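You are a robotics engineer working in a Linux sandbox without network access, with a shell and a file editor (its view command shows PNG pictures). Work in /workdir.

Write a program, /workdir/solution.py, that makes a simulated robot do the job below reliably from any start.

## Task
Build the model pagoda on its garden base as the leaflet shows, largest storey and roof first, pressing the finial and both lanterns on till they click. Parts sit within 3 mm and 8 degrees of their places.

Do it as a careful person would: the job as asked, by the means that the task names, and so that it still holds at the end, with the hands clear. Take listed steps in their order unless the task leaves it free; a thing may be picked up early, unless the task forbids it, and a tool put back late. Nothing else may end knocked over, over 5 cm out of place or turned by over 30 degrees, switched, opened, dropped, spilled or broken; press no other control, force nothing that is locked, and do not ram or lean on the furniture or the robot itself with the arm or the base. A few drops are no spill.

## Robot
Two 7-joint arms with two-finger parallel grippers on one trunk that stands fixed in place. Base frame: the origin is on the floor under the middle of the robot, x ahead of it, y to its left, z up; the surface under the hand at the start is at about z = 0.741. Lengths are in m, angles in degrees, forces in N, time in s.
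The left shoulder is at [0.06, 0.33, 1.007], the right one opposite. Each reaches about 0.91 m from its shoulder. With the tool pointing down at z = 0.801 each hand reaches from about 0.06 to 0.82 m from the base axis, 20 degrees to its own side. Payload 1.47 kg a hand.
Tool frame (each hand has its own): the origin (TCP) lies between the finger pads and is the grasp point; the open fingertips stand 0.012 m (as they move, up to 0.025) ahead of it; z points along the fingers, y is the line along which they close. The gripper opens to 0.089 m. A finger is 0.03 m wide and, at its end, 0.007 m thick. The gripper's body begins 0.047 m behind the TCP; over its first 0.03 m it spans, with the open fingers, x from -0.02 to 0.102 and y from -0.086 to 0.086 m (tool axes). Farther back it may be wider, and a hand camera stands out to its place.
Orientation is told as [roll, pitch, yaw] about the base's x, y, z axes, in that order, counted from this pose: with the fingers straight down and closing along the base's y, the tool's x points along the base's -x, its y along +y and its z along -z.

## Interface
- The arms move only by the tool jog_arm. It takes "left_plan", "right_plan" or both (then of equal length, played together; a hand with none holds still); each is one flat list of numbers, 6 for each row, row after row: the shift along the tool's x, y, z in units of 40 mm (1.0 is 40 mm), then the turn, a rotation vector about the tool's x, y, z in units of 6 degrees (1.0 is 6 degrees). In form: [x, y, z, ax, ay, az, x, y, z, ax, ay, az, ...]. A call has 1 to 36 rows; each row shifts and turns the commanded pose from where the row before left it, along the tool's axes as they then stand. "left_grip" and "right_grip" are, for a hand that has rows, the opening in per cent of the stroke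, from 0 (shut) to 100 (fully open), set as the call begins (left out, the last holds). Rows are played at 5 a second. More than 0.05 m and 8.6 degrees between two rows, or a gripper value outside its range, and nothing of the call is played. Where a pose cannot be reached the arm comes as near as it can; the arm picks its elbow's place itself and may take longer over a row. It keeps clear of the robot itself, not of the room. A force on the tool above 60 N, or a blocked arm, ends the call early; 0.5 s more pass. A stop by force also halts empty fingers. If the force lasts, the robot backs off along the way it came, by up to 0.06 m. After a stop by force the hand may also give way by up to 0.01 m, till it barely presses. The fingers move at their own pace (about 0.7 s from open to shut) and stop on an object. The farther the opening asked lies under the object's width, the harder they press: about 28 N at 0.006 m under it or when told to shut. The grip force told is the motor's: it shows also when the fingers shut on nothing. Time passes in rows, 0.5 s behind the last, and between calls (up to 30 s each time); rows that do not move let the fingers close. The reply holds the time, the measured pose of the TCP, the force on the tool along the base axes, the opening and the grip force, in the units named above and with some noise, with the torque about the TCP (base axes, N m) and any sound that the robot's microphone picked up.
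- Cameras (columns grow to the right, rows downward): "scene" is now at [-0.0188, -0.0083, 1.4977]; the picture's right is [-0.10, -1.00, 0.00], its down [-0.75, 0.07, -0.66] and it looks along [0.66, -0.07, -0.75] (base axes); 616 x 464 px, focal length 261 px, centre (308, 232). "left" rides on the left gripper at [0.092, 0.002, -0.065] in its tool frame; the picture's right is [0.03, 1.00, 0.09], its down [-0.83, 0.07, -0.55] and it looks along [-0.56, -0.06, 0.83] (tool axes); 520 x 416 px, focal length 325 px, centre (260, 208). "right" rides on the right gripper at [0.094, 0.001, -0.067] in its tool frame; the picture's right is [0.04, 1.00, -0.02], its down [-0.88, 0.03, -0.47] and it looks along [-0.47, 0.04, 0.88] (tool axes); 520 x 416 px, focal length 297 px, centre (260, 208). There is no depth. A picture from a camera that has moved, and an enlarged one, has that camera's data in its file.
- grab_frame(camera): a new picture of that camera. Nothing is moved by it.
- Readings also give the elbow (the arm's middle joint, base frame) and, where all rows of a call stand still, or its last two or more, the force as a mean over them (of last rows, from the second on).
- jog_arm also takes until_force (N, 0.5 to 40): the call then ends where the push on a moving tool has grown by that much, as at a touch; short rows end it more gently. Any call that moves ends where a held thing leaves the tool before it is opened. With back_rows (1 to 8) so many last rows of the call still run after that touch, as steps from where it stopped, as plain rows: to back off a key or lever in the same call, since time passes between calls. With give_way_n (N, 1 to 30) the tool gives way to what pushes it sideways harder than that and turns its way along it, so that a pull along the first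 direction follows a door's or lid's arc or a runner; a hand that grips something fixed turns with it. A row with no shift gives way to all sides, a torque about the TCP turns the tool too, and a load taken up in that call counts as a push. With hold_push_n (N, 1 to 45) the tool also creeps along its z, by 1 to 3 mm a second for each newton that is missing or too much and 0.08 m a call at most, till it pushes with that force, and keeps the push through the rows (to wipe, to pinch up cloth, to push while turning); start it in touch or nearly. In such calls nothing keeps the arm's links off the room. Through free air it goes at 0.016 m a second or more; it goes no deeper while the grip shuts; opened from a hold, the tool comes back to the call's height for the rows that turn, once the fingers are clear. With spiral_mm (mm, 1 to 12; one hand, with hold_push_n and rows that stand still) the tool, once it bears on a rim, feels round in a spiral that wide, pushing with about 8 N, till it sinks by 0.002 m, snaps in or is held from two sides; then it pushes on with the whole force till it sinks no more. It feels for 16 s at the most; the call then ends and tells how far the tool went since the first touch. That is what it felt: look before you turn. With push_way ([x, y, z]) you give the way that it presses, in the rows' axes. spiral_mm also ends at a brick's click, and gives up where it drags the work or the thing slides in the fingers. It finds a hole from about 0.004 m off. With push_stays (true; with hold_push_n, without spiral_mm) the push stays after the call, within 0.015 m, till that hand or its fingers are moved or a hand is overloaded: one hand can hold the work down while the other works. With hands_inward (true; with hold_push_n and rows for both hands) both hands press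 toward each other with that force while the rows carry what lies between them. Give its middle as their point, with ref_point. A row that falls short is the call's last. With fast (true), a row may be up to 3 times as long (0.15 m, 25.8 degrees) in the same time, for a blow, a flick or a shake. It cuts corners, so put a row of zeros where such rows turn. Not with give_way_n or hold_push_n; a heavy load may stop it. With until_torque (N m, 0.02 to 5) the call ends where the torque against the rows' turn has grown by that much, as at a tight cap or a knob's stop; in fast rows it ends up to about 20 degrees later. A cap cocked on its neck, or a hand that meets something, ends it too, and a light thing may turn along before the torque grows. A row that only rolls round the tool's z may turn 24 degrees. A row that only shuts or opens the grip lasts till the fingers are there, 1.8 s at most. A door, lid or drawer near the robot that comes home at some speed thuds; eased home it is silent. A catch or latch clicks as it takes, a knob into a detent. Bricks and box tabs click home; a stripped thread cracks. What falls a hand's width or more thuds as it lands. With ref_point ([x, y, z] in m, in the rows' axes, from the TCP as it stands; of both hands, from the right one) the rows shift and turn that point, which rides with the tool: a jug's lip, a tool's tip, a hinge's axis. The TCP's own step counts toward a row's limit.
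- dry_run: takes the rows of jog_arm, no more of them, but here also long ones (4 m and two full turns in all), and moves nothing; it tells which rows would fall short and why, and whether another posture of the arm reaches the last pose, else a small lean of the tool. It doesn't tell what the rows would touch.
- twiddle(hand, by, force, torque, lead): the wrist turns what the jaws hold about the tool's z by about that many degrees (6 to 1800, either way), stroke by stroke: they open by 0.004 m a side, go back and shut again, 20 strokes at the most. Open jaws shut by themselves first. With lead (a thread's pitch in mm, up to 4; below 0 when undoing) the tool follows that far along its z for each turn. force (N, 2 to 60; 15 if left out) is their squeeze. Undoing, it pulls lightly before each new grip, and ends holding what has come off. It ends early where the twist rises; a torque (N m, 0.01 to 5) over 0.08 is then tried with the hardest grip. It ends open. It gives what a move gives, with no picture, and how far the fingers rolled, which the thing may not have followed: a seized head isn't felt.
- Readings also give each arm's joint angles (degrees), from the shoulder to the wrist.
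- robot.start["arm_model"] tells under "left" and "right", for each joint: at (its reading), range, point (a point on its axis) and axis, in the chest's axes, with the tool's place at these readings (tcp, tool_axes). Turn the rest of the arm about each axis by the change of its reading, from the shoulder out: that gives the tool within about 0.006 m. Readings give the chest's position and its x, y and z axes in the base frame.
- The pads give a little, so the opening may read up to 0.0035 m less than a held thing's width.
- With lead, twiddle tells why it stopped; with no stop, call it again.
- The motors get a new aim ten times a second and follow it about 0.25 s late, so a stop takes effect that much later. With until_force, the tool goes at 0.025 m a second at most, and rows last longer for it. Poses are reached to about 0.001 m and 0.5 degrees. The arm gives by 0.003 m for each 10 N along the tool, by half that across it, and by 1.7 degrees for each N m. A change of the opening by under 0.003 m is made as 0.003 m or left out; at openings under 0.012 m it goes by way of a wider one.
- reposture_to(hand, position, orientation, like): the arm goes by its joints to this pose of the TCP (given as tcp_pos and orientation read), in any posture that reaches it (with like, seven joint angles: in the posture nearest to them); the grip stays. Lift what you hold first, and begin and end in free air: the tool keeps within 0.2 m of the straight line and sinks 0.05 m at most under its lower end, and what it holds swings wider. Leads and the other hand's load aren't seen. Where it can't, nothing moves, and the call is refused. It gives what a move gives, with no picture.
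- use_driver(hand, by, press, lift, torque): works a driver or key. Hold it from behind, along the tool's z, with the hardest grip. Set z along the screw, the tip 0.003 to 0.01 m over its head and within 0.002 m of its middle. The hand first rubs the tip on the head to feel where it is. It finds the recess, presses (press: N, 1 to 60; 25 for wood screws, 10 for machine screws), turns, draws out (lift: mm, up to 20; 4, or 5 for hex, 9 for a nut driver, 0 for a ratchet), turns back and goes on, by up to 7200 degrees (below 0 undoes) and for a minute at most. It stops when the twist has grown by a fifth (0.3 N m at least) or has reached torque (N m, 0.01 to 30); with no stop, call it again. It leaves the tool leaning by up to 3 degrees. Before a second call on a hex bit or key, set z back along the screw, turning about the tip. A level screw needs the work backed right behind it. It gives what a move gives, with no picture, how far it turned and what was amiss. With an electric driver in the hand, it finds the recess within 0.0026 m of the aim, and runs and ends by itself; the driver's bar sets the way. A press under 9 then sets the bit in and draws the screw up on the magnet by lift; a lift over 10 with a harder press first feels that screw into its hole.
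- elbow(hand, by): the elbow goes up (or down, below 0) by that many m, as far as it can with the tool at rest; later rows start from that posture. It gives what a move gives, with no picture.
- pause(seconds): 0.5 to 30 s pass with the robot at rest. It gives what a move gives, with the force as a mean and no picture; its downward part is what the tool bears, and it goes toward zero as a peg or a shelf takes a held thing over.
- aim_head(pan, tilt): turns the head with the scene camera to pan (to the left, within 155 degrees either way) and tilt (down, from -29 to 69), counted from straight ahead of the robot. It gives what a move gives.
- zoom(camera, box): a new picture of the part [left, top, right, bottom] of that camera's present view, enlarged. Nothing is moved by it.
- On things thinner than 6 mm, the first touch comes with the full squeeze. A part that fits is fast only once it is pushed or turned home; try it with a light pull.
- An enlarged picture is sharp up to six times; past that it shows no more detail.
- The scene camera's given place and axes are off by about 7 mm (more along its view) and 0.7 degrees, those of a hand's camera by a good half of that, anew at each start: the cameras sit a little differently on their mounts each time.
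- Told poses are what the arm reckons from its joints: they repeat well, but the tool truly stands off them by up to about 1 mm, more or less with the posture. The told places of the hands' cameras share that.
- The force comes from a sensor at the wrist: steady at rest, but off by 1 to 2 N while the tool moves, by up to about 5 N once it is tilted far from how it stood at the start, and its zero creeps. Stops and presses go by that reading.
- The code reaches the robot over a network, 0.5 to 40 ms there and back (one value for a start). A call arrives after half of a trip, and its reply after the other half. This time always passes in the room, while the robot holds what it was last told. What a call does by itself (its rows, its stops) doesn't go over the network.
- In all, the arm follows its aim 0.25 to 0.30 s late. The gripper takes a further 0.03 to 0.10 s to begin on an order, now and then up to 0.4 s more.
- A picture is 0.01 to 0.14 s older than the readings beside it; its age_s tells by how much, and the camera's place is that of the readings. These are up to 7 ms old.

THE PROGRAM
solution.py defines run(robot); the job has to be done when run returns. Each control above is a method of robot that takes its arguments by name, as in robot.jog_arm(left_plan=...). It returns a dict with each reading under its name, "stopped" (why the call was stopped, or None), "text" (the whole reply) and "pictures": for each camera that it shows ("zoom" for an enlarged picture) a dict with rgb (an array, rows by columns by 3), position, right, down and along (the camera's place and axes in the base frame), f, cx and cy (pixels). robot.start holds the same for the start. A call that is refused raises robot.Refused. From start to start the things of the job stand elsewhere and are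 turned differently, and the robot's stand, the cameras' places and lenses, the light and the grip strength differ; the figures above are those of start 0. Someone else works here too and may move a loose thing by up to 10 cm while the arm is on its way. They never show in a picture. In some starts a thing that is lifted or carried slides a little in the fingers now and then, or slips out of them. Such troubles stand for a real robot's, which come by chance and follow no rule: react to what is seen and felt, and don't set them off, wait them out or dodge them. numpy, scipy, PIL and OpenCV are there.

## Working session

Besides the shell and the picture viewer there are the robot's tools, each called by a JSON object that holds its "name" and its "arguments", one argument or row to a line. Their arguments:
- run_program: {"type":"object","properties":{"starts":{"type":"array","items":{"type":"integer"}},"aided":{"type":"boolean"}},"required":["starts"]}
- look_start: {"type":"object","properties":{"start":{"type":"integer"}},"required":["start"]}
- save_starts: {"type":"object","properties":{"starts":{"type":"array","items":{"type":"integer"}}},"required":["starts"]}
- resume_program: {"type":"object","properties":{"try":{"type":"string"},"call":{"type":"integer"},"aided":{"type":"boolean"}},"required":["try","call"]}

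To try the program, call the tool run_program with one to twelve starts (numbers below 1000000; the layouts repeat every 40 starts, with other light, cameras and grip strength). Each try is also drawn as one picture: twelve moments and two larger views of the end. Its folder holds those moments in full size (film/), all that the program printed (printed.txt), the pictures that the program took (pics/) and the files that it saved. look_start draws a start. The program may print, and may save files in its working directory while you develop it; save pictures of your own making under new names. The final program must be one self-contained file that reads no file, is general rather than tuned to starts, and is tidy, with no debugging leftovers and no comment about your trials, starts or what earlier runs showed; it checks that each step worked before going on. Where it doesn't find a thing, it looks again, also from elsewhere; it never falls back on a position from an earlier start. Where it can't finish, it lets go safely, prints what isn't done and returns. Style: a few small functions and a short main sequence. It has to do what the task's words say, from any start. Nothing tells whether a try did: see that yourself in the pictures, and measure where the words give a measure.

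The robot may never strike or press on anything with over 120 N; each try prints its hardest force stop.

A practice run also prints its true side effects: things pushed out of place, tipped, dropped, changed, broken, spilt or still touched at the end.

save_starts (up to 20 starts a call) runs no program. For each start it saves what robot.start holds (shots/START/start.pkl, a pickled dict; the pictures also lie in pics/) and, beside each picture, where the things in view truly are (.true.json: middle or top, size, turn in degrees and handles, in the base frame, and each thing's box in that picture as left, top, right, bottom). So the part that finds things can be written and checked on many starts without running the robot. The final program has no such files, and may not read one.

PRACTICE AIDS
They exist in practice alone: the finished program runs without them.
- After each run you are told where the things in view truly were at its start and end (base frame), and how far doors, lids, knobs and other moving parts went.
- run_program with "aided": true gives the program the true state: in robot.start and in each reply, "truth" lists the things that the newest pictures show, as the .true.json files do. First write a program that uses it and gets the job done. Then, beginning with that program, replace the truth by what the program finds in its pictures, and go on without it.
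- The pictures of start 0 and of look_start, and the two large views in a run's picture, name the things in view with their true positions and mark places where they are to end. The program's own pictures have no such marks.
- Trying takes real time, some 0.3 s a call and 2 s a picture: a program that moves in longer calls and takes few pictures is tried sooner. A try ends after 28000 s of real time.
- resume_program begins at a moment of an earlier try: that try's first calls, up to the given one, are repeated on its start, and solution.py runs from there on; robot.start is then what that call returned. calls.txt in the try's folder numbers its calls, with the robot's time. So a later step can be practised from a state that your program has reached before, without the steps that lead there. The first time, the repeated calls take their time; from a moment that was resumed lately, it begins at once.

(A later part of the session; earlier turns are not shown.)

```bash
cd /workdir && cat src/f_setup.py src/g_survey.py src/h_look.py
```

```text
# ---------------------------------------------------------------- finding the work and truing the cameras

DESK_HEIGHT = 0.748
MAT_MIDDLE = -40.5


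def plan_view(view, pose, x, y, step):
    """The view's colours on a grid in the x-y plane of a pose, with the grid's points."""
    grid = np.stack(np.meshgrid(np.arange(*x, step), np.arange(*y, step), [0.0], indexing="ij"), -1)[:, :, 0]
    points = apply(pose, grid)
    pixels = view.project(points)
    return sample(cv2.blur(view.rgb, (3, 3)), pixels) * view.inside(pixels)[..., None], points


def mat_guess(view):
    """The greenest oblong of the mat's size at desk height, and the share of it that is green."""
    best = (0.0, None)
    for yaw in range(-20, 21):
        level = shift(0.55, 0, DESK_HEIGHT) @ turn("z", yaw)
        rgb, points = plan_view(view, level, (-0.4, 0.45), (-0.8, 0.8), 5 * MM)
        share = cv2.blur(cv2.blur(np.float32(greenish(rgb)), (163, 45)), (9, 5))
        if share.max() > best[0]:
            best = (share.max(), frame(points.reshape(-1, 3)[share.argmax()], level[:3, :3]))
    return best


def balance(camera, view, base):
    """Notes how the plinth's grey compares with the mat's green in this camera, unless a shadow lies on either."""
    spots = [(x, y, 24.8) for x in (-20, -15, -10, 10, 15, 20) for y in range(-20, 21, 5)]
    grey = np.median(sample(view.rgb, view.project(apply(base.pose, np.array(spots) * base.mm))), 0)
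    if 1.15 < grey[1] / camera.green[1] < 1.8:
        camera.grey_by_green = (camera.grey_by_green + 2 * grey / camera.green) / 3


def spot_base(base, view, reach, yaws):
    """Where one view shows the garden base near its present pose, and how surely."""
    sight, results = base.centre() - view.pose[:3, 3], []
    for farther in np.arange(-0.12, 0.13, 0.02):
        poses = [frame(sight * farther) @ about(base, turn("z", yaw)) for yaw in yaws]
        results.append(match(base, [view], poses, ball(reach, 1.5 * MM), 1.5 * MM))
    best = []
    for _, pose in sorted(results, key=first)[-3:]:
        found = base.at(pose)
        fit([(found, pose, (10, 10, 10, 0.5, 0.5, 3))], [view])
        best.append((certainty(found, [view]), found.pose))
    return max(best, key=first)


def find_base(rig):
    """The garden base as the head camera sees it."""
    base = Thing("garden base", garden_base())
    for pan in (0, 25, -25):
        rig.call("aim_head", pan=pan, tilt=49)
        whole = rig.head.whole()
        share, mat = mat_guess(whole)
        if share > 0.3:
            base.pose = mat @ shift(-MAT_MIDDLE * MM)
            view = rig.head.close_up(whole, base.centre(), 0.17)
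            score, pose = spot_base(base, view, 0.06, range(-6, 7, 2))
            if score > 0.25:
                balance(rig.head, view, base.at(pose))
                base.pose = frame(view.on_level(view.project(pose[:3, 3]), DESK_HEIGHT)) @ turn("z", bearing(pose[:3, 0]))
                return base, (rig.head, view, pose)
    raise Trouble("the garden base is not to be seen")


def views_of_base(arm, base):
    """Close-ups of the base from five unlike attitudes, each with the pose at which it shows the base."""
    centre, looks, used = base.centre(), [], [arm.pose]
    poses = [arm.looking_at(centre, attitude(arm.outward(centre) + heading, tilt) @ turn("z", roll), distance)
             for distance in (0.21, 0.25, 0.29) for heading in (0, -40, 40) for tilt in (0, 20, 40, 60)
             for roll in (0, -40, 40, -80, 80)]
    poses = arm.within_reach(poses)
    while poses and len(looks) < 5 and len(used) < 8:
        used.append(max(poses, key=lambda pose: round(min(apart(pose, old)[1] for old in used))))
        arm.travel(used[-1])
        view = arm.camera.close_up(arm.camera.whole(), centre, 0.09)
        score, pose = spot_base(base, view, 0.04, (-2, 0, 2))
        DBG('base', arm.hand, used[-1], arm.reading("joint angles"), score, pose)
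        if score > 0.25:
            base = base.at(pose)
            balance(arm.camera, view, base)
            looks.append((arm.camera, view, pose))
    if len(looks) < 4:
        raise Trouble(f"the {arm.hand} camera does not see the garden base well")
    return looks


def calibrate(base, looks):
    """Finds how the cameras truly sit, together with the base's pose and the kit's scale."""
    cameras = list(dict.fromkeys(camera for camera, _, _ in looks))
    eyes, start = [view.pose for _, view, _ in looks], level(looks[-1][2])
    spreads = np.r_[0.05, [0.03] * 3, 0.001, 0.001, 0.05, ([0.005] * 3 + [0.01] * 3) * len(cameras),
                    ([0.0005] * 3 + [0.001] * 3) * len(looks)]

    def arrange(x):
        base.pose = start @ twist(x[1:7])
        for k, camera in enumerate(cameras):
            camera.correction = twist(x[7 + 6 * k:])
        for (camera, view, _), eye, offset in zip(looks, eyes, x[-6 * len(looks):].reshape(-1, 6)):
            view.pose = eye @ camera.correction @ twist(offset)
            view.pose[:3, 3] = base.pose[:3, 3] + (view.pose[:3, 3] - base.pose[:3, 3]) / (1 + x[0])

    x, sightings = np.zeros(len(spreads)), []
    for _, view, pose in looks:
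        base.pose = pose
        sightings.append(Sighting(view, base, (), 0.7 * MM))
    for tolerance in (100, 10, 1):
        x = adjust(arrange, x, spreads, sightings, tolerance)
    for reach in (2.0, 1.5, 1.0, 0.7, 0.5):
        sightings = [Sighting(view, base, (), reach * MM) for _, view, _ in looks]
        x = adjust(arrange, x, spreads, sightings)
    DBG('calib', 1 + x[0], base.pose, x[7:25] * 1000, np.abs(x[25:].reshape(-1, 6)).max(0) * 1000, [s.clear.mean() for s in sightings], [np.median(np.abs(s.misses())) for s in sightings])
    if min(sighting.clear.mean() for sighting in sightings) < 0.3:
        raise Trouble("the cameras do not agree on the garden base")
    return 1 + x[0]


def furnish(rig, pose, scale):
    """Notes the garden base, what stands round it, and its parts, whose places are not known yet."""
    rig.base = Thing("garden base", garden_base(), scale, pose)
    rig.mat = Thing("mat", cutting_mat(), scale, pose @ shift(MAT_MIDDLE * scale * MM))
    rig.holder = Thing("holder", holder(), scale, pose @ shift(36.3 * scale * MM, -387.8 * scale * MM))
    rig.parts = [Thing(name, shape, scale) for name, shape in kit().items()]
    rig.things = [Thing("desk", surroundings(), 1.0, pose), rig.mat, rig.holder, rig.base, *rig.parts]


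def get_ready(rig):
    """Raises both hands, finds the garden base and trues the cameras on it."""
    for arm in rig.arms:
        arm.slide(shift(z=max(0, arm.home[2, 3] - arm.pose[2, 3])) @ arm.pose, 30 * MM)
    for arm in rig.arms:
        arm.reposture(arm.home, arm.home_posture)
    base, *looks = find_base(rig)
    furnish(rig, base.pose, 1.0)
    for arm in rig.arms:
        looks += views_of_base(arm, base)
        arm.retire()
    scale = calibrate(base, looks)
    furnish(rig, base.pose, scale)
# ---------------------------------------------------------------- finding the parts

ABSENT, FAINT, SURE = 0.2, 0.26, 0.42      # scores of a match


def on_mat(mat, points, margin=5 * MM):
    return (np.abs(apply(inverse(mat.pose), points))[..., :2] < mat.mesh.high[:2] - margin).all(-1)


def step_under(base, points):
    """How high the garden base's ground or plinth stands under each point."""
    within = [(np.abs(apply(np.linalg.inv(base.pose @ step), points))[:, :2] < 1).all(1) for step in base.boxes[:2]]
    return (np.transpose(within) * 2 * base.boxes[:2, 2, 3]).max(1, keepdims=True)


def hint(rig, part, views, tried):
    """The spot over which the part's colour stands out most, leaving out what is known or was tried."""
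    total, seen, step = 0, 0, 2 * MM
    for view in map(copy.copy, views):
        view.rgb = view.rgb.copy()
        for thing in rig.standing():
            cv2.fillConvexPoly(view.rgb, cv2.convexHull(np.int32(view.project(thing.points()).clip(-9999, 9999))), 0)
        rgb, points = plan_view(view, rig.base.pose @ shift(z=4 * MM), (-0.205, 0.1), (-0.64, 0.64), step)
        shown, tints = rgb.any(2), hues(view, rgb)[..., :2]
        desk = np.median(np.r_[tints[5:22][shown[5:22]], [(0.25, -0.27)]], 0)
        unlike_desk = 1 - np.exp(-((tints - desk) ** 2).sum(2) / 0.2 ** 2)
        total, seen = total + likeness(view, rgb, [part.shape.colour])[..., 0] * unlike_desk * shown, seen + shown
    spread = 0.3 * min(part.radius, 0.05) / step
    near, along = (cv2.GaussianBlur(total / (seen + 0.5), (0, 0), k * spread, sigmaY=spread) for k in (1, 5))
    contrast = (near - 0.9 * along) * (1.2 + on_mat(rig.mat, points, -5 * MM))
    for spot in tried:
        contrast[np.linalg.norm((points - spot)[..., :2], axis=2) < 0.8 * part.radius] = 0
    return points.reshape(-1, 3)[contrast.argmax()] - UP * 4 * MM


def resting(part, spot, yaw, lean):
    """The pose of a part that rests with its centre over a spot."""
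    pose = turn("z", yaw) @ turn("y", lean) @ frame(-part.middle)
    return frame(spot - UP * apply(pose, part.mesh.points)[:, 2].min()) @ pose


def settle(rig, part, views, spreads=(3, 3, 3, 6, 6, 6), without=(), pivot=None):
    """Fits a part to the views and tells how well they bear it out."""
    others = [thing for thing in rig.things if thing not in without]
    pivot = frame(part.centre()) if pivot is None else pivot
    return certainty(part, fit([(part, pivot, spreads)], views, others), others)


def guess(rig, part, views, spot, without=()):
    """The score and the pose at which the views best show a part resting near a spot."""
    size, shape = min(part.radius / 22, 3 * MM), part.shape
    others, flat = [thing for thing in rig.things if thing not in without], ball(0.85 * part.radius, size)
    offsets = np.concatenate([flat + UP * step_under(rig.base, spot + flat)]
                             + [flat[~on_mat(rig.mat, spot + flat)] - UP * drop * MM for drop in (3.5, 7)])
    rough, fine = [], []
    for lean in shape.leans:
        span = 360 if lean else 1 if shape.period == ROUND else shape.period
        for yaws in np.array_split(np.arange(0, span, 200 * size / part.radius), max(1, span // 90)):
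            rough.append(match(part, views, [resting(part, spot, yaw, lean) for yaw in yaws], offsets, size, others))
    for rival in (part.at(pose) for score, pose in rough if score > 0.8 * max(rough, key=first)[0]):
        spreads = (3, 3, 0.5, 0.2, 0.2, 6) if on_mat(rig.mat, rival.centre()) else (3, 3, 2, 5, 5, 6)
        fine.append((settle(rig, rival, views, spreads, without), rival.pose))
    return max(fine, key=first)


def guess_upright_pillar(rig, part, views):
    """The score and the pose at which the views best show both edges of the pillar's shaft, standing up."""
    feet = rig.holder.pose[:3, 3] + ball(0.14, 1.5 * MM)
    points, total, count = feet[:, None] + np.linspace(40, 190, 10)[:, None] * UP * part.mm, 0, 4
    for view in views:
        table = cv2.dilate(edge_strengths(view.tones), np.ones((3, 3)))
        run = view.project(points + UP * MM) - view.project(points)
        way = np.round(np.arctan2(run[..., 0], -run[..., 1]) / np.pi * WAYS).astype(int) % WAYS
        aside = unit(np.cross(UP, points - view.pose[:3, 3])) * part.mesh.high[0]
        pixels = np.round(view.project([points + aside, points - aside])).astype(int)
        inside, (u, v) = view.inside(pixels).all(0), np.moveaxis(pixels.clip(0, view.size - 1), -1, 0)
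        total, count = total + (np.sqrt(table[v, u, way].prod(0)) * inside).sum(1), count + inside.sum(1)
    foot = feet[(total / count).argmax()]
    found = part.at(frame(foot - UP * 7 * MM * (not on_mat(rig.mat, foot, 0))))
    return settle(rig, found, views, (2, 2, 1, 0.5, 0.5, 1)), found.pose


def weighed(rig, part, score, pose):
    """A find; it counts less far from the mat, on the garden base, or where a close look has shown no such part."""
    centre = apply(pose, part.middle)
    doubted = any(old.shape.colour == part.shape.colour and old.radius == part.radius
                  and np.linalg.norm(old.centre() - centre) < 25 * MM for old in rig.doubted)
    likely = on_mat(rig.mat, centre, -0.07) and not step_under(rig.base, [centre]).any()
    return score * (1 if likely else 0.8) * (0.75 if doubted else 1), pose, part


def allot(finds, known):
    """Gives each part its likeliest pose, without putting two things in one place; tells the scores."""
    scores = {}
    for score, pose, part in sorted(finds, key=first, reverse=True):
        if part not in scores:
            part.pose = None
            if score > FAINT and all(np.linalg.norm(apply(pose, part.middle) - other.centre())
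                                     > 0.35 * (part.radius + other.radius) for other in (*scores, *known)):
                part.pose, scores[part] = pose, score
    return list(scores.values())


def search(rig, parts, views, extra_spots):
    """Looks for these parts in the views, colour by colour: where the colour shows, then at the extra spots."""
    known = [part for part in rig.parts if part.pose is not None]
    for colour, long in (("slate", 0), ("orange", 0), ("stone", 0), ("gold", 1), ("gold", 0)):
        wanted, tried = [part for part in parts if (part.shape.colour, part.long) == (colour, long)], []
        finds = [weighed(rig, part, *guess_upright_pillar(rig, part, views)) for part in wanted if long]
        DBG('  pillar', *finds[0][:2]) if finds else 0
        for spot in [None] * (len(wanted) + 6) + extra_spots * (not long):
            if sum(score > (FAINT if long else SURE) for score in allot(finds, known)) < len(wanted):
                tried.append(hint(rig, wanted[-1], views, tried) if spot is None else spot)
                finds += [weighed(rig, part, *guess(rig, part, views, tried[-1], wanted)) for part in wanted]
                DBG('  seek', tried[-1] * 1000, *[(f[2].name, f[1]) for f in [max(finds[-len(wanted):], key=first)]], [f[0] for f in finds[-len(wanted):]])
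        allot(finds, known)


def overview(arm, spots):
    """Views from high above spots of this arm's half of the mat."""
    mat, views = arm.rig.mat, []
    arm.other.retire()
    for x, y in spots:
        spot = apply(mat.pose, (x, y * arm.side, 0))
        poses = [arm.looking_at(spot, attitude(bearing(mat.pose[:3, 0]), tilt), distance, -5)
                 for distance in (0.38, 0.42, 0.46, 0.5) for tilt in (40, 50)]
        for pose in arm.within_reach(poses)[:1]:
            arm.travel(pose)
            arm.grip(OPEN)
            views.append(arm.camera.doubled())
    return views


def survey(rig, needed):
    """Looks for the needed part and for newly missing ones, and again from elsewhere while any stays missing."""
    on_base = [apply(rig.base.pose, np.array([x, y, 0]) * MM) for x in range(-92, 60, 24) for y in range(-60, 61, 24)]
    views = []
    for spots in (((0, 0.17), (0, 0.37)), ((-0.08, 0.07), (-0.07, 0.28)), ((0.04, 0.24), (0.02, 0.5))):
        if missing := [part for part in rig.parts if part.pose is None and (part is needed or part not in rig.unfound)]:
            again = bool(views)
            views += [view for arm in rig.arms for view in overview(arm, spots)]
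            search(rig, missing, views, on_base * again)
            SNAP('survey', views[-4:], rig.parts, rig)
            DBG('survey', [part.name for part in missing], 'missing', [part.name for part in missing if part.pose is None])
    rig.unfound = [part for part in rig.parts if part.pose is None]
    if needed.pose is None:
        raise Trouble(f"the {needed.name} is not to be found")
# ---------------------------------------------------------------- looking closely

def vantage(arm, points, subjects, across=(), keep_off=()):
    """Takes the hand to where its camera sees the points clearly: from above, or across other lines of sight."""
    centre = (points.min(0) + points.max(0)) / 2
    poses = [arm.looking_at(centre, attitude(arm.outward(centre) + heading, tilt) @ turn("z", roll), distance, -8)
             for distance in (0.17, 0.23, 0.3, 0.4) for heading in range(-60, 61, 30) for tilt in range(0, 101, 20)
             for roll in (0, -60, 60)]
    screens = box_faces(np.concatenate([arm.other.boxes()] + [thing.pose @ thing.boxes for thing in arm.rig.standing()
                                                              if thing not in subjects]))

    def worth(pose):
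        eye = pose @ arm.mount
        sight, seen = centre - eye[:3, 3], apply(inverse(eye), points[::1 + len(points) // 60])
        clear = first_hit(apply(inverse(eye), screens), seen / seen[:, 2:])[0] > seen[:, 2] - 8 * MM
        slant = min([min(np.sin(np.radians(angle(sight, line))), 0.94) for line in across] or [-unit(sight)[2] ** 3])
        return (clear.mean() + 0.02) * slant / (np.linalg.norm(sight) + 0.25 + 0.0006 * apart(pose, arm.pose)[1])

    best = sorted(((worth(pose), pose) for pose in arm.within_reach(poses, keep_off)), key=first)[-20:]
    for _, pose in sorted(best, key=lambda one: -one[0] * (0.15 + max(arm.headroom(one[1]), -10 * MM)))[:8]:
        with contextlib.suppress(Trouble):
            return arm.travel(pose)
    raise Trouble(f"the {arm.hand} camera cannot get a view of the {subjects[0].name}")


def share_in_view(rig, thing, view):
    points = thing.points()
    return (view.inside(view.project(points)) & seen_from(view, points, covers_of(view, thing, rig.things), 5 * MM)).mean()


def presence(rig, part, camera, whole):
    """How well a camera's present view bears a part out at its place; in doubt, an enlarged one decides."""
    (focus, radius), spreads = part.handle(), (2, 2, 1, 1, 1, 4)
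    score = settle(rig, part.at(part.pose), [whole], spreads) * (radius > 12 * whole.pixel_size(focus))
    if score < FAINT:
        view = camera.close_up(whole, focus, radius + 10 * MM)
        score = max(score, settle(rig, part.at(part.pose), [view], spreads))
        SNAP('presence', [view], [part], rig)
    DBG('  presence', camera.name, part.name, score) if score < FAINT or camera is rig.head else 0
    return score


def check_neighbours(rig, part, camera, whole):
    """Forgets the place of any loose part near this one that the view should show there but does not."""
    for other in rig.loose():
        near = other is not part and np.linalg.norm((other.centre() - part.centre())[:2]) < 0.17
        if near and share_in_view(rig, other, whole) > 0.8 and presence(rig, other, camera, whole) < ABSENT:
            DBG('gone', other.name)
            rig.forget(other)


def track(rig, part, views, pivot, spreads):
    """Fits a part that may have slid or swung a little about a pivot's y; tells how well the views bear it out."""
    size, sway = min(part.radius / 25, 1.2 * MM), min(4, 0.25 / part.radius)
    poses = [pivot @ turn("y", k * sway) @ inverse(pivot) @ part.pose for k in sorted(range(-5, 6), key=abs)]
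    offsets = ball(12 * size, size, spreads[1] * MM)[:, (0, 2, 1)] @ pivot[:3, :3].T
    rival = part.at(match(part, views, poses, offsets, size, rig.things)[1])
    scores = [settle(rig, thing, views, spreads, pivot=pivot) for thing in (part, rival)]
    if scores[1] > scores[0] + 0.04:
        DBG('  jumped', scores)
        part.pose = rival.pose
    return max(scores)


def nearer_arm(rig, part):
    return min(rig.arms, key=lambda arm: np.linalg.norm(arm.home[:3, 3] - part.centre()))


def inspect(rig, part):
    """Finds just how a loose part lies, from two close views."""
    arm = nearer_arm(rig, part)
    arm.other.retire()
    supposed = part.at(part.pose)
    wholes, views, (focus, radius), across = [], [], part.handle(), [part.pose[:3, 2]] * int(part.long)
    for _ in range(2):
        vantage(arm, part.points()[np.linalg.norm(part.points() - focus, axis=1) < radius + MM], [part], across)
        wholes.append(arm.camera.whole())
        views.append(arm.camera.close_up(wholes[-1], focus, radius + 15 * MM))
        across.append(focus - views[-1].pose[:3, 3])
        if len(views) == 1:
            check_neighbours(rig, part, arm.camera, wholes[0])
    if part.long:
        score = track(rig, part, views + wholes, frame(focus), (2, 2, 3, 1, 1, 1))
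    else:
        rivals = [part, part.at(guess(rig, part, views, np.r_[focus[:2], rig.mat.pose[2, 3]])[1])]
        score, part.pose = max(((settle(rig, rival, views), rival.pose) for rival in rivals), key=first)
    axis = part.pose[:3, 2]
    if part.shape.period == ROUND:
        part.pose = frame(part.pose[:3, 3]) @ turn("z", bearing(axis)) @ turn("y", angle(axis, UP))
    DBG('inspect', part.name, score, part.pose)
    SNAP('inspect', views, [part], rig)
    if score < FAINT:
        part.pose = supposed.pose
        rig.forget(part)
        rig.doubted.append(supposed)
```

```bash
cd /workdir && cat src/i_plan.py src/i_rescue.py
```

```text
# ---------------------------------------------------------------- where parts go and how to hold them

HOVER = 25 * MM


@dataclass
class Place:
    """Where a part is to go."""
    support: Thing
    offset: np.ndarray      # the part's pose in the support's frame
    entry: float = 0.0      # how far above that it first meets anything
    guide: Thing = None     # what it meets there, if not the support
    clicks: bool = False
    drop: float = 0.0       # how far above its seat it is let go
    slant: float = 0.0      # how much its way down leans toward the front

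    def pose(self, height=0.0):
        pose = level(self.support.pose) @ shift(-self.slant * max(0, height - self.entry), 0, height) @ self.offset
        if self.guide:
            pose[:2, 3] += (self.guide.top() - pose[:3, 3])[:2] * np.clip(height / self.entry, 0, 1)
        return pose


def places(rig):
    """The place of each part in the model."""
    base, mm = rig.base, rig.base.mm
    left, right, steps, *tower, pole, cap, spire, tip = rig.parts
    return {left: Place(base, shift(-81.5 * mm, 48 * mm, 13.44 * mm), 5.8 * mm, clicks=True, drop=1.5 * mm),
            right: Place(base, shift(-81.5 * mm, -48 * mm, 13.44 * mm), 5.8 * mm, clicks=True, drop=1.5 * mm),
            steps: Place(base, shift(-47.6 * mm, 0, 9.1 * mm), 3.6 * mm, drop=1 * mm, slant=0.13),
            **{part: Place(below, shift(z=below.shape.seat * mm), below.shape.entry * mm)
               for below, part in zip([base] + tower, tower)},
            pole: Place(base, shift(z=13.44 * mm), 209 * mm, tower[-2], drop=1.5 * mm),
            cap: Place(tower[-1], shift(z=tower[-1].shape.seat * mm), 57.8 * mm, pole, drop=7.5 * mm),
            spire: Place(cap, shift(z=cap.shape.seat * mm), 46.3 * mm, pole, drop=1 * mm),
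            tip: Place(spire, shift(z=spire.shape.seat * mm), 7.9 * mm, pole, clicks=True, drop=4 * mm)}


def shallowness(inset):
    """The cost of a hold that reaches only so far in from the pads' edges: a slight slide would end it."""
    return np.interp(inset / MM, (2, 9), (1, 0))


class Grips:
    """The ways to hold a part: tool poses in its frame, by turn about its axis and by kind of grip."""

    def __init__(self, part):
        self.part, self.turns, kinds = part, np.arange(0, 360, min(part.shape.period, 180)), []
        for group, (band, pitch) in enumerate(itertools.product(part.shape.bands, range(-120, 121, 10))):
            width, length, low, high = np.array(band[:4]) * part.mm
            spots = np.stack(np.meshgrid(np.linspace(-0.47, 0.47, 15) * length, 0,
                                         np.linspace(-0.47, 0.47, 15) * (high - low)), -1).reshape(-1, 3)
            side, _, ahead = apply(inverse(attitude(0, pitch)), spots).T
            middle = (band[4:] or [np.eye(4)])[0] @ shift(z=(low + high) / 2)
            pads = max(1, max(length, 12 * MM) * (high - low) / (30 * 12 * MM ** 2))
            for aside, depth in itertools.product(np.arange(-12, 13, 4) * MM, np.r_[-8:0:2, 0:6, 6:19:2] * MM):
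                inset = np.minimum(depth - ahead, 15 * MM - np.abs(side - aside))
                cover = np.clip(inset / (3 * MM) - 0.25, 0, 1)
                if cover.max() > 0.5 and cover.mean() * pads > 0.1:
                    weakness = 0.4 / min(cover.mean() * pads, 1) + abs(cover @ spots[:, 0]) / cover.sum() / 0.01
                    weakness += abs(aside) / 0.05 + ((pitch - 10) / 100) ** 2 + shallowness(inset.max())
                    tool = middle @ attitude(0, pitch) @ shift(aside, 0, depth - fingertips(width))
                    kinds.append((tool, width, weakness, group))
        hands = np.array([tool @ hand_boxes(width + 4 * MM) for tool, width, _, _ in kinds])
        kinds = itertools.compress(kinds, clearances(hands, part.boxes, MM).min(1) > 0.3 * MM)
        tools, self.widths, self.weakness, groups = map(np.array, zip(*kinds))
        self.tools = np.array([turn("z", degrees) @ tools for degrees in self.turns])
        _, self.leaders, self.groups = np.unique(groups, return_index=True, return_inverse=True)

    def costs(self, rig, pose, rise):
        """How ill each arm, turn and kind of grip suits the part at this pose and up to so far above it."""
        tools, fixed = pose @ self.tools, rig.obstacles([self.part])
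        leaders = tools[:, self.leaders].reshape(-1, 4, 4)
        costs = np.array([(arm.effort(leaders, fixed) + arm.effort(shift(z=rise) @ leaders, fixed)) / 2
                          for arm in rig.arms]).reshape(2, len(tools), -1)[..., self.groups]
        turns, kinds = np.nonzero(np.isfinite(costs).any(0))
        costs[:, turns, kinds] += crowding(tools[turns, kinds], self.widths[kinds], 2.5 * MM, fixed)
        return costs


def backed_off(tools, distance):
    """Tool poses after rising so far, at first with the fingers sliding along what lies between them."""
    slide, tools = unit(UP - tools[..., 2:3, 1] * tools[..., :3, 1]), tools.copy()
    tools[..., :3, 3] += UP * distance + (slide - UP) * min(distance, 15 * MM)
    return tools


def gaps_on_the_way(tools, widths, gap, fixed):
    """How near each obstacle is to the hand on its way down to each pose, with the fingers on a part or opened by a gap."""
    hands = np.array([np.concatenate([hand_boxes(round(width + 2 * more, 4)), hand_boxes(round(width, 4))[:2]])
                      for width, more, _ in np.broadcast(widths, gap, tools[:, 0, 0])]).reshape(-1, 18, 4, 4)
    gaps = np.full((len(tools), len(fixed)), 10 * MM)
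    for rise, spare in np.array([(0, 0), (12, 0), (30, 4), (60, 4)]) * MM:
        free = gaps.min(1) > -2 * MM
        moving = backed_off(tools[free], rise)[:, None] @ hands[free]
        gaps[free] = np.minimum(gaps[free], clearances(moving, fixed, 10 * MM + spare) - spare)
    return gaps


def crowding(tools, widths, gap, fixed):
    gaps = gaps_on_the_way(tools, widths, gap, fixed)
    return np.where(gaps.min(1) < 0.3 * MM, np.inf, 1.5 * ((1 - gaps / (10 * MM)) ** 4).sum(1))


@dataclass
class Move:
    """A part's way from where it lies to a place."""
    cost: float
    part: Thing
    arm: Arm
    tool: np.ndarray        # in the part's frame
    width: float
    place: Place = None
    push: np.ndarray = None


def cheapest(moves):
    return min(moves, key=lambda move: move.cost, default=Move(np.inf, None, None, None, 0))


def best_move(rig, grips, pose, taking, leaving, place):
    """The cheapest grip that serves for both taking a part from a pose and leaving it at a place."""
    turns = grips.turns - grips.turns[:, None]
    unlike = np.where(turns % grips.part.shape.period, np.inf, 0)[..., None]
    moves = []
    for arm, costs in zip(rig.arms, taking[:, :, None] + leaving[:, None] + unlike + grips.weakness):
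        take, leave, kind = np.unravel_index(np.argsort(costs, axis=None)[:150], costs.shape)
        ends = np.r_[shift(z=2 * HOVER) @ pose @ grips.tools[take, kind],
                     place.pose(place.entry + HOVER) @ grips.tools[leave, kind]]
        costs = costs[take, leave, kind] + 0.1 * arm.effort(ends, rig.obstacles(rig.parts)).reshape(2, -1).sum(0)
        k = costs.argmin()
        moves.append(Move(costs[k], grips.part, arm, grips.tools[take[k], kind[k]], grips.widths[kind[k]],
                          replace(place, offset=place.offset @ turn("z", turns[take[k], leave[k]]))))
    return cheapest(moves)


def free_spots(rig, part, shunned=()):
    """Up to three spots of the mat, in its frame, where a part has room to rest."""
    spots = np.stack(np.meshgrid(np.arange(-0.08, 0.081, 0.02), np.arange(-0.34, 0.341, 0.02), 0), -1).reshape(-1, 3)
    posts = np.array([rig.mat.pose @ frame(spot) @ box(1, 1, (5, 100)) for spot in spots])[:, None]
    room = clearances(posts, np.array([*rig.obstacles(rig.things[:2]), *shunned]), 0.09).min(1) - np.abs(spots) @ (0.1, 0.03, 0)
    for _ in range(3):
        spot = spots[room.argmax()]
        if room.max() > 0.8 * part.radius:
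            yield spot
        room[np.linalg.norm(spots - spot, axis=1) < 0.08] = -1


def plan(rig, part, place):
    """The next move toward getting a part to its place: straight there, or by way of the mat and a better grip."""
    grips = Grips(part)
    taking, leaving = grips.costs(rig, part.pose, 2 * HOVER), grips.costs(rig, place.pose(place.drop), place.entry + HOVER)
    moves = [best_move(rig, grips, part.pose, taking, leaving, place)]
    DBG('  plan', part.name, moves[0].cost, (taking + grips.weakness).min((1, 2)), (leaving + grips.weakness).min((1, 2)))
    if moves[0].cost > 6 and np.isfinite(taking).any() and not part.long:
        for spot, lean in itertools.product(free_spots(rig, part), part.shape.leans):
            for yaw in (0, 180) if lean or part.shape.period == 360 else (0,):
                stop = Place(rig.mat, resting(part, spot, yaw, lean))
                resting_there = grips.costs(rig, stop.pose(), 2 * HOVER)
                moves.append(best_move(rig, grips, part.pose, taking, resting_there, stop))
                moves[-1].cost += best_move(rig, grips, stop.pose(), resting_there, leaving, place).cost
                DBG('  via', stop.pose(), moves[-1].cost)
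    return cheapest(moves)


def plan_press(rig, part):
    """How the edges of the fingers, a little apart, can bear on both sides of a part's point."""
    width, fixed = 6.5 * part.mm, rig.obstacles([part])
    ways = list(itertools.product(range(0, 360, 15), (0, 90, -90), (0, 10, -10, 20, -20)))
    tools = np.array([frame(part.top()) @ attitude(heading, tilt + lean)
                      @ shift(15 * MM * np.sign(tilt), 0, 12 * MM * bool(tilt) - fingertips(width))
                      for heading, tilt, lean in ways])
    costs = [arm.effort(tools, fixed) + arm.effort(shift(z=2 * HOVER) @ tools, fixed) for arm in rig.arms]
    costs += crowding(shift(z=-6 * MM) @ tools, width, 0, fixed) + np.abs(ways) @ (0, 0.003, 0.05)
    arm, k = np.unravel_index(costs.argmin(), costs.shape)
    DBG('  press plan', arm, ways[k], costs.min())
    if np.isinf(costs.min()):
        raise Trouble(f"there is no room to press the {part.name}")
    return Move(costs.min(), part, rig.arms[arm], inverse(part.pose) @ tools[k], width)
# ---------------------------------------------------------------- getting parts out of tight spots

STRIDE = 9 * MM
RANDOM = np.random.default_rng(0)


def by_trial(point, judge):
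    """The best of many tool poses with the point between the fingertips, after some rounds of small changes to the good
    ones. The judge tells which of them it keeps, with the room that each leaves, its cost and one more finding."""
    draws, tip = RANDOM.uniform((0, -35, -45, -13, -5, 2), (360, 75, 45, 13, 5, 8), (8000, 6)), shift(z=fingertips(0))
    tools = [frame(point) @ attitude(heading, tilt) @ turn("x", roll) @ frame(np.array(inside) * MM) @ inverse(tip)
             for heading, tilt, roll, *inside in draws]
    for spread in (2, 1.5, 1.2, 0.9, 0.6, 0.4, 0.2, 0):
        tools, room, costs, findings = judge(np.array(tools))
        costs = costs + np.interp(room / MM, (-50, 1, 4), (102, 1, 0))
        k, *_ = order = np.argsort(costs)
        good = order[np.sort(np.unique(np.round(3 * tools[order, :3, :2]), axis=0, return_index=True)[1])[:int(10 + 60 * spread)]]
        best = costs[k] if room[k] > 0.3 * MM else np.inf, tools[k], findings[k]
        changes = RANDOM.normal(size=(len(good), 25, 6)) * np.repeat([MM, 0.05], 3) * spread * (np.arange(25) > 0)[:, None]
        tools = [tool @ tip @ twist(change) @ inverse(tip) for tool, some in zip(tools[good], changes) for change in some]
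    DBG('  trial', best[0], 'room', room[k] * 1000, findings[k] * 1000)
    return best


def best_pinch(rig, part, fixed):
    """Any hold, at two nearly opposite points, that will do to lift a part from among these obstacles."""
    arm, points = nearer_arm(rig, part), np.linspace(*part.points()[part.mesh.edges.T], 16).reshape(-1, 3)
    points = points[np.unique(np.round(points / (1.3 * MM)), axis=0, return_index=True)[1]]

    def centred(tool):
        x, y, z = apply(inverse(tool), points).T
        inset = np.minimum(15 * MM - np.abs(x), fingertips(min(np.ptp(y), OPEN)) - z)
        low, high = y[inset > -MM].min(initial=-MM), y[inset > -MM].max(initial=MM)
        a, b = ((inset > 1.8 * MM) & (np.abs(y - end) < 0.3 * MM) for end in (low, high))
        skew = np.hypot(x[a, None] - x[b], z[a, None] - z[b]).min(initial=1) / (high - low) + (high - low > OPEN - 15 * MM)
        depth = min(inset[a].max(initial=0), inset[b].max(initial=0))
        return skew, depth, tool @ shift(y=(low + high) / 2), min(high - low, OPEN)

    def judge(tools):
        holds = sorted(map(centred, tools), key=first)
        skews, depths, tools, widths = map(np.array, zip(holds[0], *(hold for hold in holds if hold[0] < 0.3)))
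        costs = arm.effort(tools, fixed) + 4 * skews + shallowness(depths)
        return tools, gaps_on_the_way(tools, widths, 2 * MM, fixed).min(1), costs, widths

    cost, tool, width = by_trial(part.centre(), judge)
    return Move(cost, part, arm, inverse(part.pose) @ tool, width)


def plan_fetch(rig, part, shunned=()):
    """How to lift a part out of a tight spot and lay it down on a free one."""
    move, fixed = best_pinch(rig, part, rig.obstacles([part])), rig.obstacles([part])
    lean = min(part.shape.leans, key=lambda lean: abs(lean - angle(part.pose[:3, 2], UP)))
    stops = [Place(rig.mat, resting(part, spot, yaw, lean) @ turn("z", spin), drop=drop * MM)
             for spot in free_spots(rig, part, shunned) for yaw in range(0, 360, 30) for drop in (0, 2, 5)
             for spin in range(0, 360, part.shape.period if lean else 360)]
    if not stops:
        return cheapest([])
    tools = np.array([stop.pose(stop.drop) for stop in stops]) @ move.tool
    costs = move.arm.effort(tools, fixed) + crowding(tools, move.width, 4 * MM, fixed) + [stop.drop / (2 * MM) for stop in stops]
    costs += [apart(stop.pose(), part.pose)[1] / 400 + abs(stop.offset[1, 2]) for stop in stops]
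    return replace(move, cost=move.cost + 0.1 * costs.min(), place=stops[costs.argmin()])


def plan_clearing(rig, part):
    """How to lay aside the loose part that is most in the way of getting at this one."""
    others = [other for other in rig.loose() if other is not part and not other.long]
    wish = best_pinch(rig, part, rig.obstacles([part, *others]))
    tool = part.pose @ wish.tool
    gap, other = min([(gaps_on_the_way(tool[None], wish.width, 2 * MM, other.pose @ other.boxes).min(), other)
                      for other in others], key=first, default=(1, None))
    if gap > 2 * MM:
        return cheapest([])
    move = plan_fetch(rig, other, tool @ hand_boxes(wish.width))
    return replace(move, cost=move.cost + wish.cost + 1)


def gains_along(rig, part, way):
    """How much nearer a part comes to more room with each stride that it can slide this way."""
    fixed, floor = rig.obstacles([part]), rig.mat.pose[2, 3]
    tops, strides = fixed[:, 2, 3] + np.abs(fixed[:, 2, :3]).sum(1), np.array([frame(way * k * STRIDE) for k in range(10)])
    gaps, spots = clearances(strides[:, None] @ part.pose @ part.boxes, fixed, 0.12), part.centre() + strides[:, :3, 3]
    free = (gaps > np.minimum(gaps[0], 4 * MM) - 1.5 * MM)[:, tops > part.centre()[2] - 4 * MM].all(1)
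    free &= apply(inverse(rig.mat.pose), spots)[:, 0] > (-0.07 if way[0] < 0.2 else -1)
    near = np.clip(1 - gaps / np.clip(2 * (tops - floor), 0.02, 0.12), 0, 1)[:, tops > floor + MM]
    cramped = (near ** 2).sum(1) + 0.2 * ~on_mat(rig.mat, spots, 0)
    counts = 1 + np.flatnonzero(np.logical_and.accumulate(free[1:]))
    return np.maximum.accumulate(((cramped[0] - cramped[counts]) / counts)[::-1])[::-1] * counts


def best_shove(rig, part, way, gains):
    """How the shut fingers can come down behind a part and shove it this way, and how far."""
    arm, fixed = nearer_arm(rig, part), rig.obstacles([part])

    def judge(tools):
        x, y, z = ((part.centre() - tools[:, None, :3, 3]) @ tools[:, :3, :3])[:, 0].T
        tools = tools[(np.abs(x) < 13.5 * MM) & (np.abs(y) < 5.5 * MM) & (z < fingertips(0) - 1.5 * MM)]
        starts, touching = frame(way * ((part.points() - part.centre()) @ way).min()) @ tools, np.ones(len(tools), bool)
        while touching.any():
            starts[touching] = frame(-way * 2.5 * MM) @ starts[touching]
            touching[touching] = gaps_on_the_way(starts[touching], 0, 0, part.pose @ part.boxes).min(1) < 0.5 * MM
        rooms = np.tile(gaps_on_the_way(starts, 0, 0, fixed).min(1), (len(gains), 1))
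        for k in range(len(gains)):
            going = rooms[k] > (-5 * MM if k < 2 else 0)
            moved = frame(way * (k + 1) * STRIDE) @ starts[going, None] @ hand_boxes(0)
            rooms[k:, going] = np.minimum(rooms[k, going], clearances(moved, fixed, 4 * MM).min(1))
        last = np.maximum((rooms > MM).sum(0) - 1, 1)
        costs = 0.8 + 0.4 / np.maximum(gains[last], 0.01) + arm.effort(tools, fixed)
        return tools, rooms[last, range(len(last))], costs, np.c_[(starts - tools)[:, :3, 3] @ way, (last + 1) * STRIDE]

    cost, tool, (start, length) = by_trial(part.centre(), judge)
    return Move(cost, part, arm, inverse(part.pose) @ frame(way * start) @ tool, 0, push=way * length)


def plan_nudge(rig, part):
    """The best shove along any of a few unlike ways that promise a part more room."""
    ways, moves = [(rig.mat.pose @ turn("z", degrees))[:3, 0] for degrees in range(0, 360, 15)], []
    for way, gains in sorted(((way, gains_along(rig, part, way)) for way in ways), key=lambda one: -one[1].max(initial=0)):
        if gains[1:].max(initial=0) > 0.1 and len(moves) < 3 and all(angle(way, move.push) > 50 for move in moves):
            moves.append(best_shove(rig, part, way, gains))
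    return cheapest(moves)


def plan_rescue(rig, part, mishaps):
    """The next move toward freeing a part; the more often gripping it went wrong, the sooner it is shoved."""
    moves = [plan_fetch(rig, part)]
    moves[0].cost += mishaps
    if moves[0].cost > 1.6:
        moves += [plan_clearing(rig, part), plan_nudge(rig, part)]
    DBG('  rescue', [move.cost for move in moves])
    return cheapest(moves)
```

```bash
cd /workdir && cat src/j_act.py src/k_main.py
```

```text
# ---------------------------------------------------------------- taking, fitting and letting go

TOUCH = 3       # N


def opening(rig, part, tool, width):
    """How wide the fingers have room to open round a part."""
    gaps = np.array([2, 2.5, 3.5, 5, 7]) * MM
    costs = crowding(np.array([tool] * len(gaps)), width, gaps, rig.obstacles([part])) + MM / gaps
    return width + 2 * gaps[costs.argmin()]


def empty(move):
    return move.arm.width < max(move.width - 5.5 * MM, 1.5 * MM)


def check_grip(move):
    if not -3.5 * MM < move.arm.width - move.width < 1.5 * MM:
        raise Trouble(f"the fingers do not hold the {move.part.name} as they should")


def approach(rig, move, width):
    """Brings the opened fingers down round the part, after a last look with the hand's own camera."""
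    arm, part = move.arm, move.part
    arm.other.retire()
    arm.grip(width)
    rise = part.points()[:, 2].max() - (part.pose @ move.tool)[2, 3] + 2 * HOVER
    arm.travel(backed_off(part.pose @ move.tool, rise))
    whole, (focus, radius) = arm.camera.whole(), part.handle()
    views = [arm.camera.close_up(whole, focus, radius + 8 * MM)]
    score = settle(rig, part, views, (1.5, 1.5, 1, 0.1, 0.1, 0.3))
    DBG('  hover', score, part.pose, arm.pose)
    SNAP('hover', views, [part], rig)
    if score < ABSENT and share_in_view(rig, part, whole) > 0.6:
        raise Trouble(f"the {part.name} is no longer where it was")
    tool = part.pose @ move.tool
    arm.follow([backed_off(tool, height) for height in np.r_[rise - 5 * MM:0:-2.5 * MM, 0]], until_force=TOUCH)
    DBG('  down', untwist(inverse(tool) @ arm.pose) * 1000)
    if apart(arm.pose, tool)[0] > 1.8 * MM:
        arm.slide(backed_off(arm.pose, rise), 5 * MM)
        raise Trouble(f"the fingers met something on their way to the {part.name}")


def take(rig, move):
    """Grips the part and lifts it."""
    arm, part = move.arm, move.part
    approach(rig, move, opening(rig, part, part.pose @ move.tool, move.width))
    arm.grip(max(0, move.width - 7 * MM))
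    arm.load, arm.hold = part, inverse(arm.pose) @ part.pose
    if move.place.support is rig.mat and 2 * MM < move.width - arm.width < 6 * MM:
        move.width = arm.width
        arm.grip(move.width - 7 * MM)
    DBG('  gripped', move.width * 1000, arm.width * 1000, arm.reading("grasp_force"), arm.reading("contact_force"))
    check_grip(move)
    arm.slide(shift(z=max(2 * HOVER, depth_in_place(move))) @ arm.pose, 5 * MM, until_force=4 * TOUCH)
    check_grip(move)


def tool_at(move, height):
    """The tool's pose with the held part so far above its place."""
    return move.place.pose(height) @ inverse(move.arm.hold)


def height_of(move):
    return move.part.pose[2, 3] - move.place.pose()[2, 3]


def above_place(move):
    return np.linalg.norm((move.part.pose - move.place.pose())[:2, 3]) < HOVER


def depth_in_place(move):
    """How far the part has to rise to be well clear of its place."""
    return above_place(move) * max(0, move.place.entry + HOVER - height_of(move))


def meeting(move):
    """Points round the mouth of a place and on the end of the part that goes to it."""
    part, mouth = move.part, move.place.pose(move.place.entry)
    end = part.mesh.points[part.mesh.points[:, 2] < 45 * MM]
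    return np.r_[apply(shift(z=-8 * MM) @ mouth, end), apply(shift(z=max(0, height_of(move) - move.place.entry)) @ mouth, end)]


def look_on(move, points, eyes):
    """Takes the free hand to where its camera sees the points across these eyes' lines of sight, if it can."""
    arm, place = move.arm, move.place
    sweep = np.concatenate([shift(z=rise) @ arm.boxes() for rise in np.linspace(-height_of(move), HOVER, 4)])
    with contextlib.suppress(Trouble):
        vantage(arm.other, points, [move.part, place.support, place.guide], points.mean(0) - eyes, sweep)


def glance(arms, focus, radius):
    """A close-up and a whole view from each of these hands' cameras."""
    wholes = [arm.camera.whole() for arm in arms]
    return [(arm.camera.close_up(whole, focus, radius), whole) for arm, whole in zip(arms, wholes)]


def watch(rig, move, points):
    """Looks at the part with the hands' cameras, and trues its pose against what it is to sit on."""
    arm, part, place = move.arm, move.part, move.place
    focus, radius = (points.min(0) + points.max(0)) / 2, np.ptp(points, axis=0).max() / 2 + 15 * MM
    pairs = glance([arm.other] * arm.other.faces(focus), focus, radius)
    if part.long and arm.load:
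        look_on(move, points, [arm.eye, arm.other.eye])
        pairs += glance([arm.other], focus, radius)
    else:
        pairs += glance([arm], focus, radius)
    views = [view for pair in pairs for view in pair[:1 + part.long]]
    pivot, spreads = (arm.pose, (2, 0.5, 2, 1.5, 4, 1.5)) if arm.load else (frame(part.centre()), (1.5, 1.5, 2, 3, 3, 3))
    before = part.pose
    score = track(rig, part, views, pivot, spreads)
    near = [thing for thing in (rig.base, *rig.built) if np.linalg.norm(thing.centre() - focus) < radius + thing.radius]
    freedoms = [(thing, thing.pose, (0.1, 0.1, 0.3, 0.1, 0.1, 0.1) if thing.long and not arm.load else (0.001,) * 6)
                for thing in near] + [(part, pivot, spreads)]
    views = fit(freedoms, views, rig.things)
    if part.shape.period == ROUND:
        part.pose = part.pose @ turn("z", -bearing((inverse(before) @ part.pose)[:3, 0]))
    if arm.load:
        arm.hold = inverse(arm.pose) @ part.pose
    DBG('  watch', score, 'off', untwist(inverse(place.pose(place.entry if arm.load else 0)) @ part.pose) * np.repeat([1000, 57.3], 3), 'moved', untwist(inverse(pivot) @ part.pose @ inverse(before) @ pivot) * np.repeat([1000, 57.3], 3), 'support', [certainty(thing, views, rig.things) for thing in near], 'tip' if place.guide else '', place.guide.top() * 1000 if place.guide else '')
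    SNAP('watch', views, [f[0] for f in freedoms], rig)
    return score


def line_up(rig, move):
    """Brings the held part just over the mouth of its place, by sight."""
    arm, place = move.arm, move.place
    for _ in range(4):
        check_grip(move)
        if watch(rig, move, meeting(move)) < ABSENT:
            raise Trouble(f"the {move.part.name} is not to be seen between the fingers")
        if np.all(np.less(apart(arm.aim @ arm.hold, place.pose(place.entry + 5 * MM)), (1.5 * MM, 1.5))):
            return
        arm.slide(tool_at(move, place.entry + 17 * MM), 5 * MM, until_force=TOUCH)
        arm.slide(tool_at(move, place.entry + 5 * MM), 3 * MM, until_force=TOUCH)
    raise Trouble(f"the {move.part.name} cannot be lined up with its place")


def lower(move, ring):
    """Lowers the held part into its place, slowly at the mouth and at the end; where it catches, tries a hair aside,
    at spots round the first, second or third ring."""
    arm, place = move.arm, move.place
    hair = (0.5 * ring + 0.7 * move.part.long) * MM
    for aside in [shift()] + [frame(turn("z", degrees)[:3, 0] * hair) for degrees in range(0, 360, 120 // ring)]:
        heights = [height_of(move)]
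        while heights[-1] > place.drop:
            midway = place.drop + 6 * MM < heights[-1] < place.entry - 12 * MM
            heights.append(max(place.drop, heights[-1] - (3 if midway else 1) * MM))
        stopped = arm.follow([aside @ tool_at(move, height) for height in heights], until_force=1.3 * TOUCH)
        DBG('  lower', bool(stopped), untwist(inverse(place.pose(height_of(move))) @ move.part.pose)[:2] * 1000, height_of(move) * 1000, arm.reading("contact_force"))
        check_grip(move)
        if height_of(move) < place.drop + 1.3 * MM:
            return True
        arm.slide(shift(z=3 * MM) @ arm.pose)
    return False


def put(rig, move):
    """Carries the held part to its place and sets it in."""
    arm, part, place = move.arm, move.part, move.place
    arm.travel(tool_at(move, place.entry + HOVER))
    check_grip(move)
    if place.support is rig.mat:
        return arm.slide(tool_at(move, place.drop), 2 * MM, until_force=TOUCH)
    look_on(move, meeting(move), [arm.eye])
    for ring in (1, 2, 3):
        line_up(rig, move)
        if lower(move, ring):
            return
        arm.slide(shift(z=place.entry + 8 * MM - height_of(move)) @ arm.pose, 5 * MM)
    raise Trouble(f"the {part.name} does not go in")


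def let_go(rig, move):
    """Opens the fingers and draws them up and away."""
    arm, part = move.arm, move.part
    arm.load = None
    arm.grip(opening(rig, part, arm.pose, max(move.width, arm.width)))
    arm.slide(backed_off(arm.pose, part.points()[:, 2].max() - arm.pose[2, 3] + 1.5 * HOVER), 6 * MM)


def press(rig, part):
    """Presses straight down on a part's point, harder and harder, till it clicks."""
    move = plan_press(rig, part)
    arm, pushed, seen = move.arm, np.zeros(3), part.pose
    approach(rig, move, move.width)
    part.pose, straight, rest = seen, arm.pose[:3, 3], arm.reading("contact_force")
    while not rig.clicked and (force := arm.reading("contact_force") - rest)[2] < 43 and pushed[2] > -0.06:
        drift = straight - arm.pose[:3, 3]
        DBG('  press', drift * 1000, force)
        if drift[2] > 10 * MM:
            break
        step = np.r_[(drift + 0.25 * MM * force)[:2], -2 * MM]
        arm.slide(frame(step) @ arm.aim)
        pushed += step
    arm.slide(frame(-pushed) @ arm.aim, 4 * MM)
    arm.slide(shift(z=HOVER) @ arm.pose, 4 * MM)
    if not rig.clicked:
        raise Trouble(f"the {part.name} does not click")


def nudge(rig, move):
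    """Shoves a part gently with the shut fingers."""
    arm, part = move.arm, move.part
    DBG('nudge', part.name, move.cost, part.pose @ move.tool, move.push * 1000)
    approach(rig, move, 0)
    start = arm.pose[:3, 3]
    arm.slide(frame(move.push) @ arm.aim, 2.5 * MM, until_force=1.5 * TOUCH)
    DBG('  nudged', (arm.pose[:3, 3] - start) * 1000, arm.reading("contact_force"))
    part.pose = frame(arm.pose[:3, 3] - start - unit(move.push) * 3 * MM) @ part.pose
    arm.slide(frame(-unit(move.push) * 2 * MM) @ arm.pose)
    arm.slide(shift(z=2.5 * HOVER) @ arm.pose, 4 * MM)


def seated(part, place):
    """Whether the part sits in its place."""
    off = inverse(place.pose()) @ part.pose
    turned = part.shape.period != ROUND and abs(wrap(bearing(off[:3, 0]), part.shape.period)) > 5
    miss = apply(off, part.middle) - part.middle
    miss[2] -= np.clip(miss[2], 0, place.drop * place.clicks)
    return np.linalg.norm(miss) < 2.2 * MM and angle(off[:3, 2], UP) < 3 and not turned


def put_back(rig, move, origin):
    """Sets what the fingers still hold down where it came from; a part that has left them has to be found anew."""
    arm, part, tool = move.arm, move.part, origin @ move.tool
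    if not empty(move) and apart(arm.pose, tool)[0] > 2 * HOVER:
        arm.slide(shift(z=depth_in_place(move)) @ arm.pose, 5 * MM)
        with contextlib.suppress(Trouble):
            arm.travel(shift(z=2 * HOVER) @ tool)
    if not empty(move):
        arm.slide(shift(z=tool[2, 3] - arm.pose[2, 3]) @ arm.pose, 2 * MM, until_force=TOUCH)
    fallen = empty(move)
    let_go(rig, move)
    if fallen:
        part.pose = move.place.pose() if above_place(move) else None


def carry_out(rig, move):
    """Makes a move, and looks how the part then lies."""
    DBG('move', move.part.name, move.arm.hand, move.cost, 'tool', move.tool, 'to', move.place.pose())
    origin = move.part.pose
    try:
        take(rig, move)
        put(rig, move)
    except Trouble:
        DBG('mishap', __import__('sys').exc_info()[1], move.arm.width * 1000, move.part.pose)
        if move.arm.load:
            put_back(rig, move, origin)
        raise
    let_go(rig, move)
    move.part.pose = shift(z=-height_of(move)) @ move.part.pose
    focus, radius = move.part.handle()
    if move.place.support is not rig.mat and watch(rig, move, focus + np.array([[-0.8], [0.8]]) * radius) < ABSENT:
        raise Trouble(f"the {move.part.name} did not stay where it was put")
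# ---------------------------------------------------------------- the job

def follow_base(rig, whole):
    """Notes any shift of the garden base, and with it of all that is built on it."""
    view, base = rig.head.close_up(whole, rig.base.centre(), 0.15), rig.base
    poses = [about(base, turn("z", yaw)) for yaw in sorted(range(-30, 31, 2), key=abs)]
    found = base.at(match(base, [view], poses, ball(0.11, 1.5 * MM), 1.5 * MM, rig.things)[1])
    score = settle(rig, found, [view], (3, 3, 0.01, 0.01, 0.01, 2))
    DBG('  base', score, untwist(inverse(base.pose) @ found.pose) * np.repeat([1000, 57.3], 3))
    SNAP('base', [view], [found], rig)
    if score > FAINT and np.any(np.greater(apart(base.pose, found.pose), (1.2 * MM, 1))):
        motion = found.pose @ inverse(base.pose)
        for thing in (base, *rig.built):
            thing.pose = motion @ thing.pose


def check_model(rig):
    """Looks the model over with the head camera; an uppermost part that is not in its place no longer counts as built."""
    for arm in rig.arms:
        arm.retire()
    whole, seats = rig.head.whole(), places(rig)
    follow_base(rig, whole)
    for part in rig.built[::-1]:
        buried = any(part in (seats[other].support, seats[other].guide) for other in rig.built)
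        if not buried and presence(rig, part, rig.head, whole) < ABSENT:
            inspect(rig, part)
            if part.pose is None or not seated(part, seats[part]):
                DBG('TROUBLE unbuilt', part.name)
                rig.built.remove(part)


def locate(rig, part):
    """Finds just how a part lies, and where its neighbours are."""
    for _ in range(4):
        survey(rig, part)
        inspect(rig, part)
        if all(other.pose is not None or other in rig.unfound for other in rig.parts):
            return
    survey(rig, part)


def advance(rig, part, place, mishaps):
    """Makes the next move toward getting a part to its place."""
    move = plan(rig, part, place)
    if move.cost + 2 * mishaps > 8 and not part.long:
        rescue = plan_rescue(rig, part, mishaps)
        move = rescue if rescue.cost + 5 < move.cost + 2 * mishaps else move
    if np.isinf(move.cost):
        raise Trouble(f"there is no room to grip the {part.name}")
    (carry_out if move.place else nudge)(rig, move)


def mount(rig, part, mishaps):
    """Gets a part to its place, by as many moves as that takes, and presses it home if it is to click."""
    place = places(rig)[part]
    for _ in range(16):
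        locate(rig, part)
        if not seated(part, place):
            advance(rig, part, place, mishaps)
            mishaps = 0
        if seated(part, place):
            if place.clicks and not rig.clicked:
                press(rig, part)
                part.pose = place.pose()
            rig.built, rig.clicked = [*rig.built, part], False
            return
    raise Trouble(f"the {part.name} could not be brought to its place")


def unbuilt(rig):
    return [part for part in rig.parts if part not in rig.built]


def build(rig):
    """Mounts the parts in the leaflet's order; after a mishap, and at the end, checks what is built."""
    mishaps, shaken = dict.fromkeys(rig.parts, 0), False
    while shaken or unbuilt(rig):
        try:
            if shaken:
                check_model(rig)
                shaken = False
            for part in unbuilt(rig):
                mount(rig, part, mishaps[part])
                shaken = True
        except Trouble:
            DBG('TROUBLE', __import__('sys').exc_info()[1])
            mishaps[part], shaken = mishaps[part] + 1, True
            if mishaps[part] > 5:
                raise


def run(robot):
    rig = Rig(robot)
    try:
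        get_ready(rig)
        build(rig)
    except Trouble as trouble:
        left = [name for name in kit() if name not in [part.name for part in rig.built]]
        print(f"Stopped, because {trouble}. Not done: {', '.join(left) or 'the last check'}.")
    for arm in rig.arms:
        with contextlib.suppress(Trouble):
            arm.retire()
```

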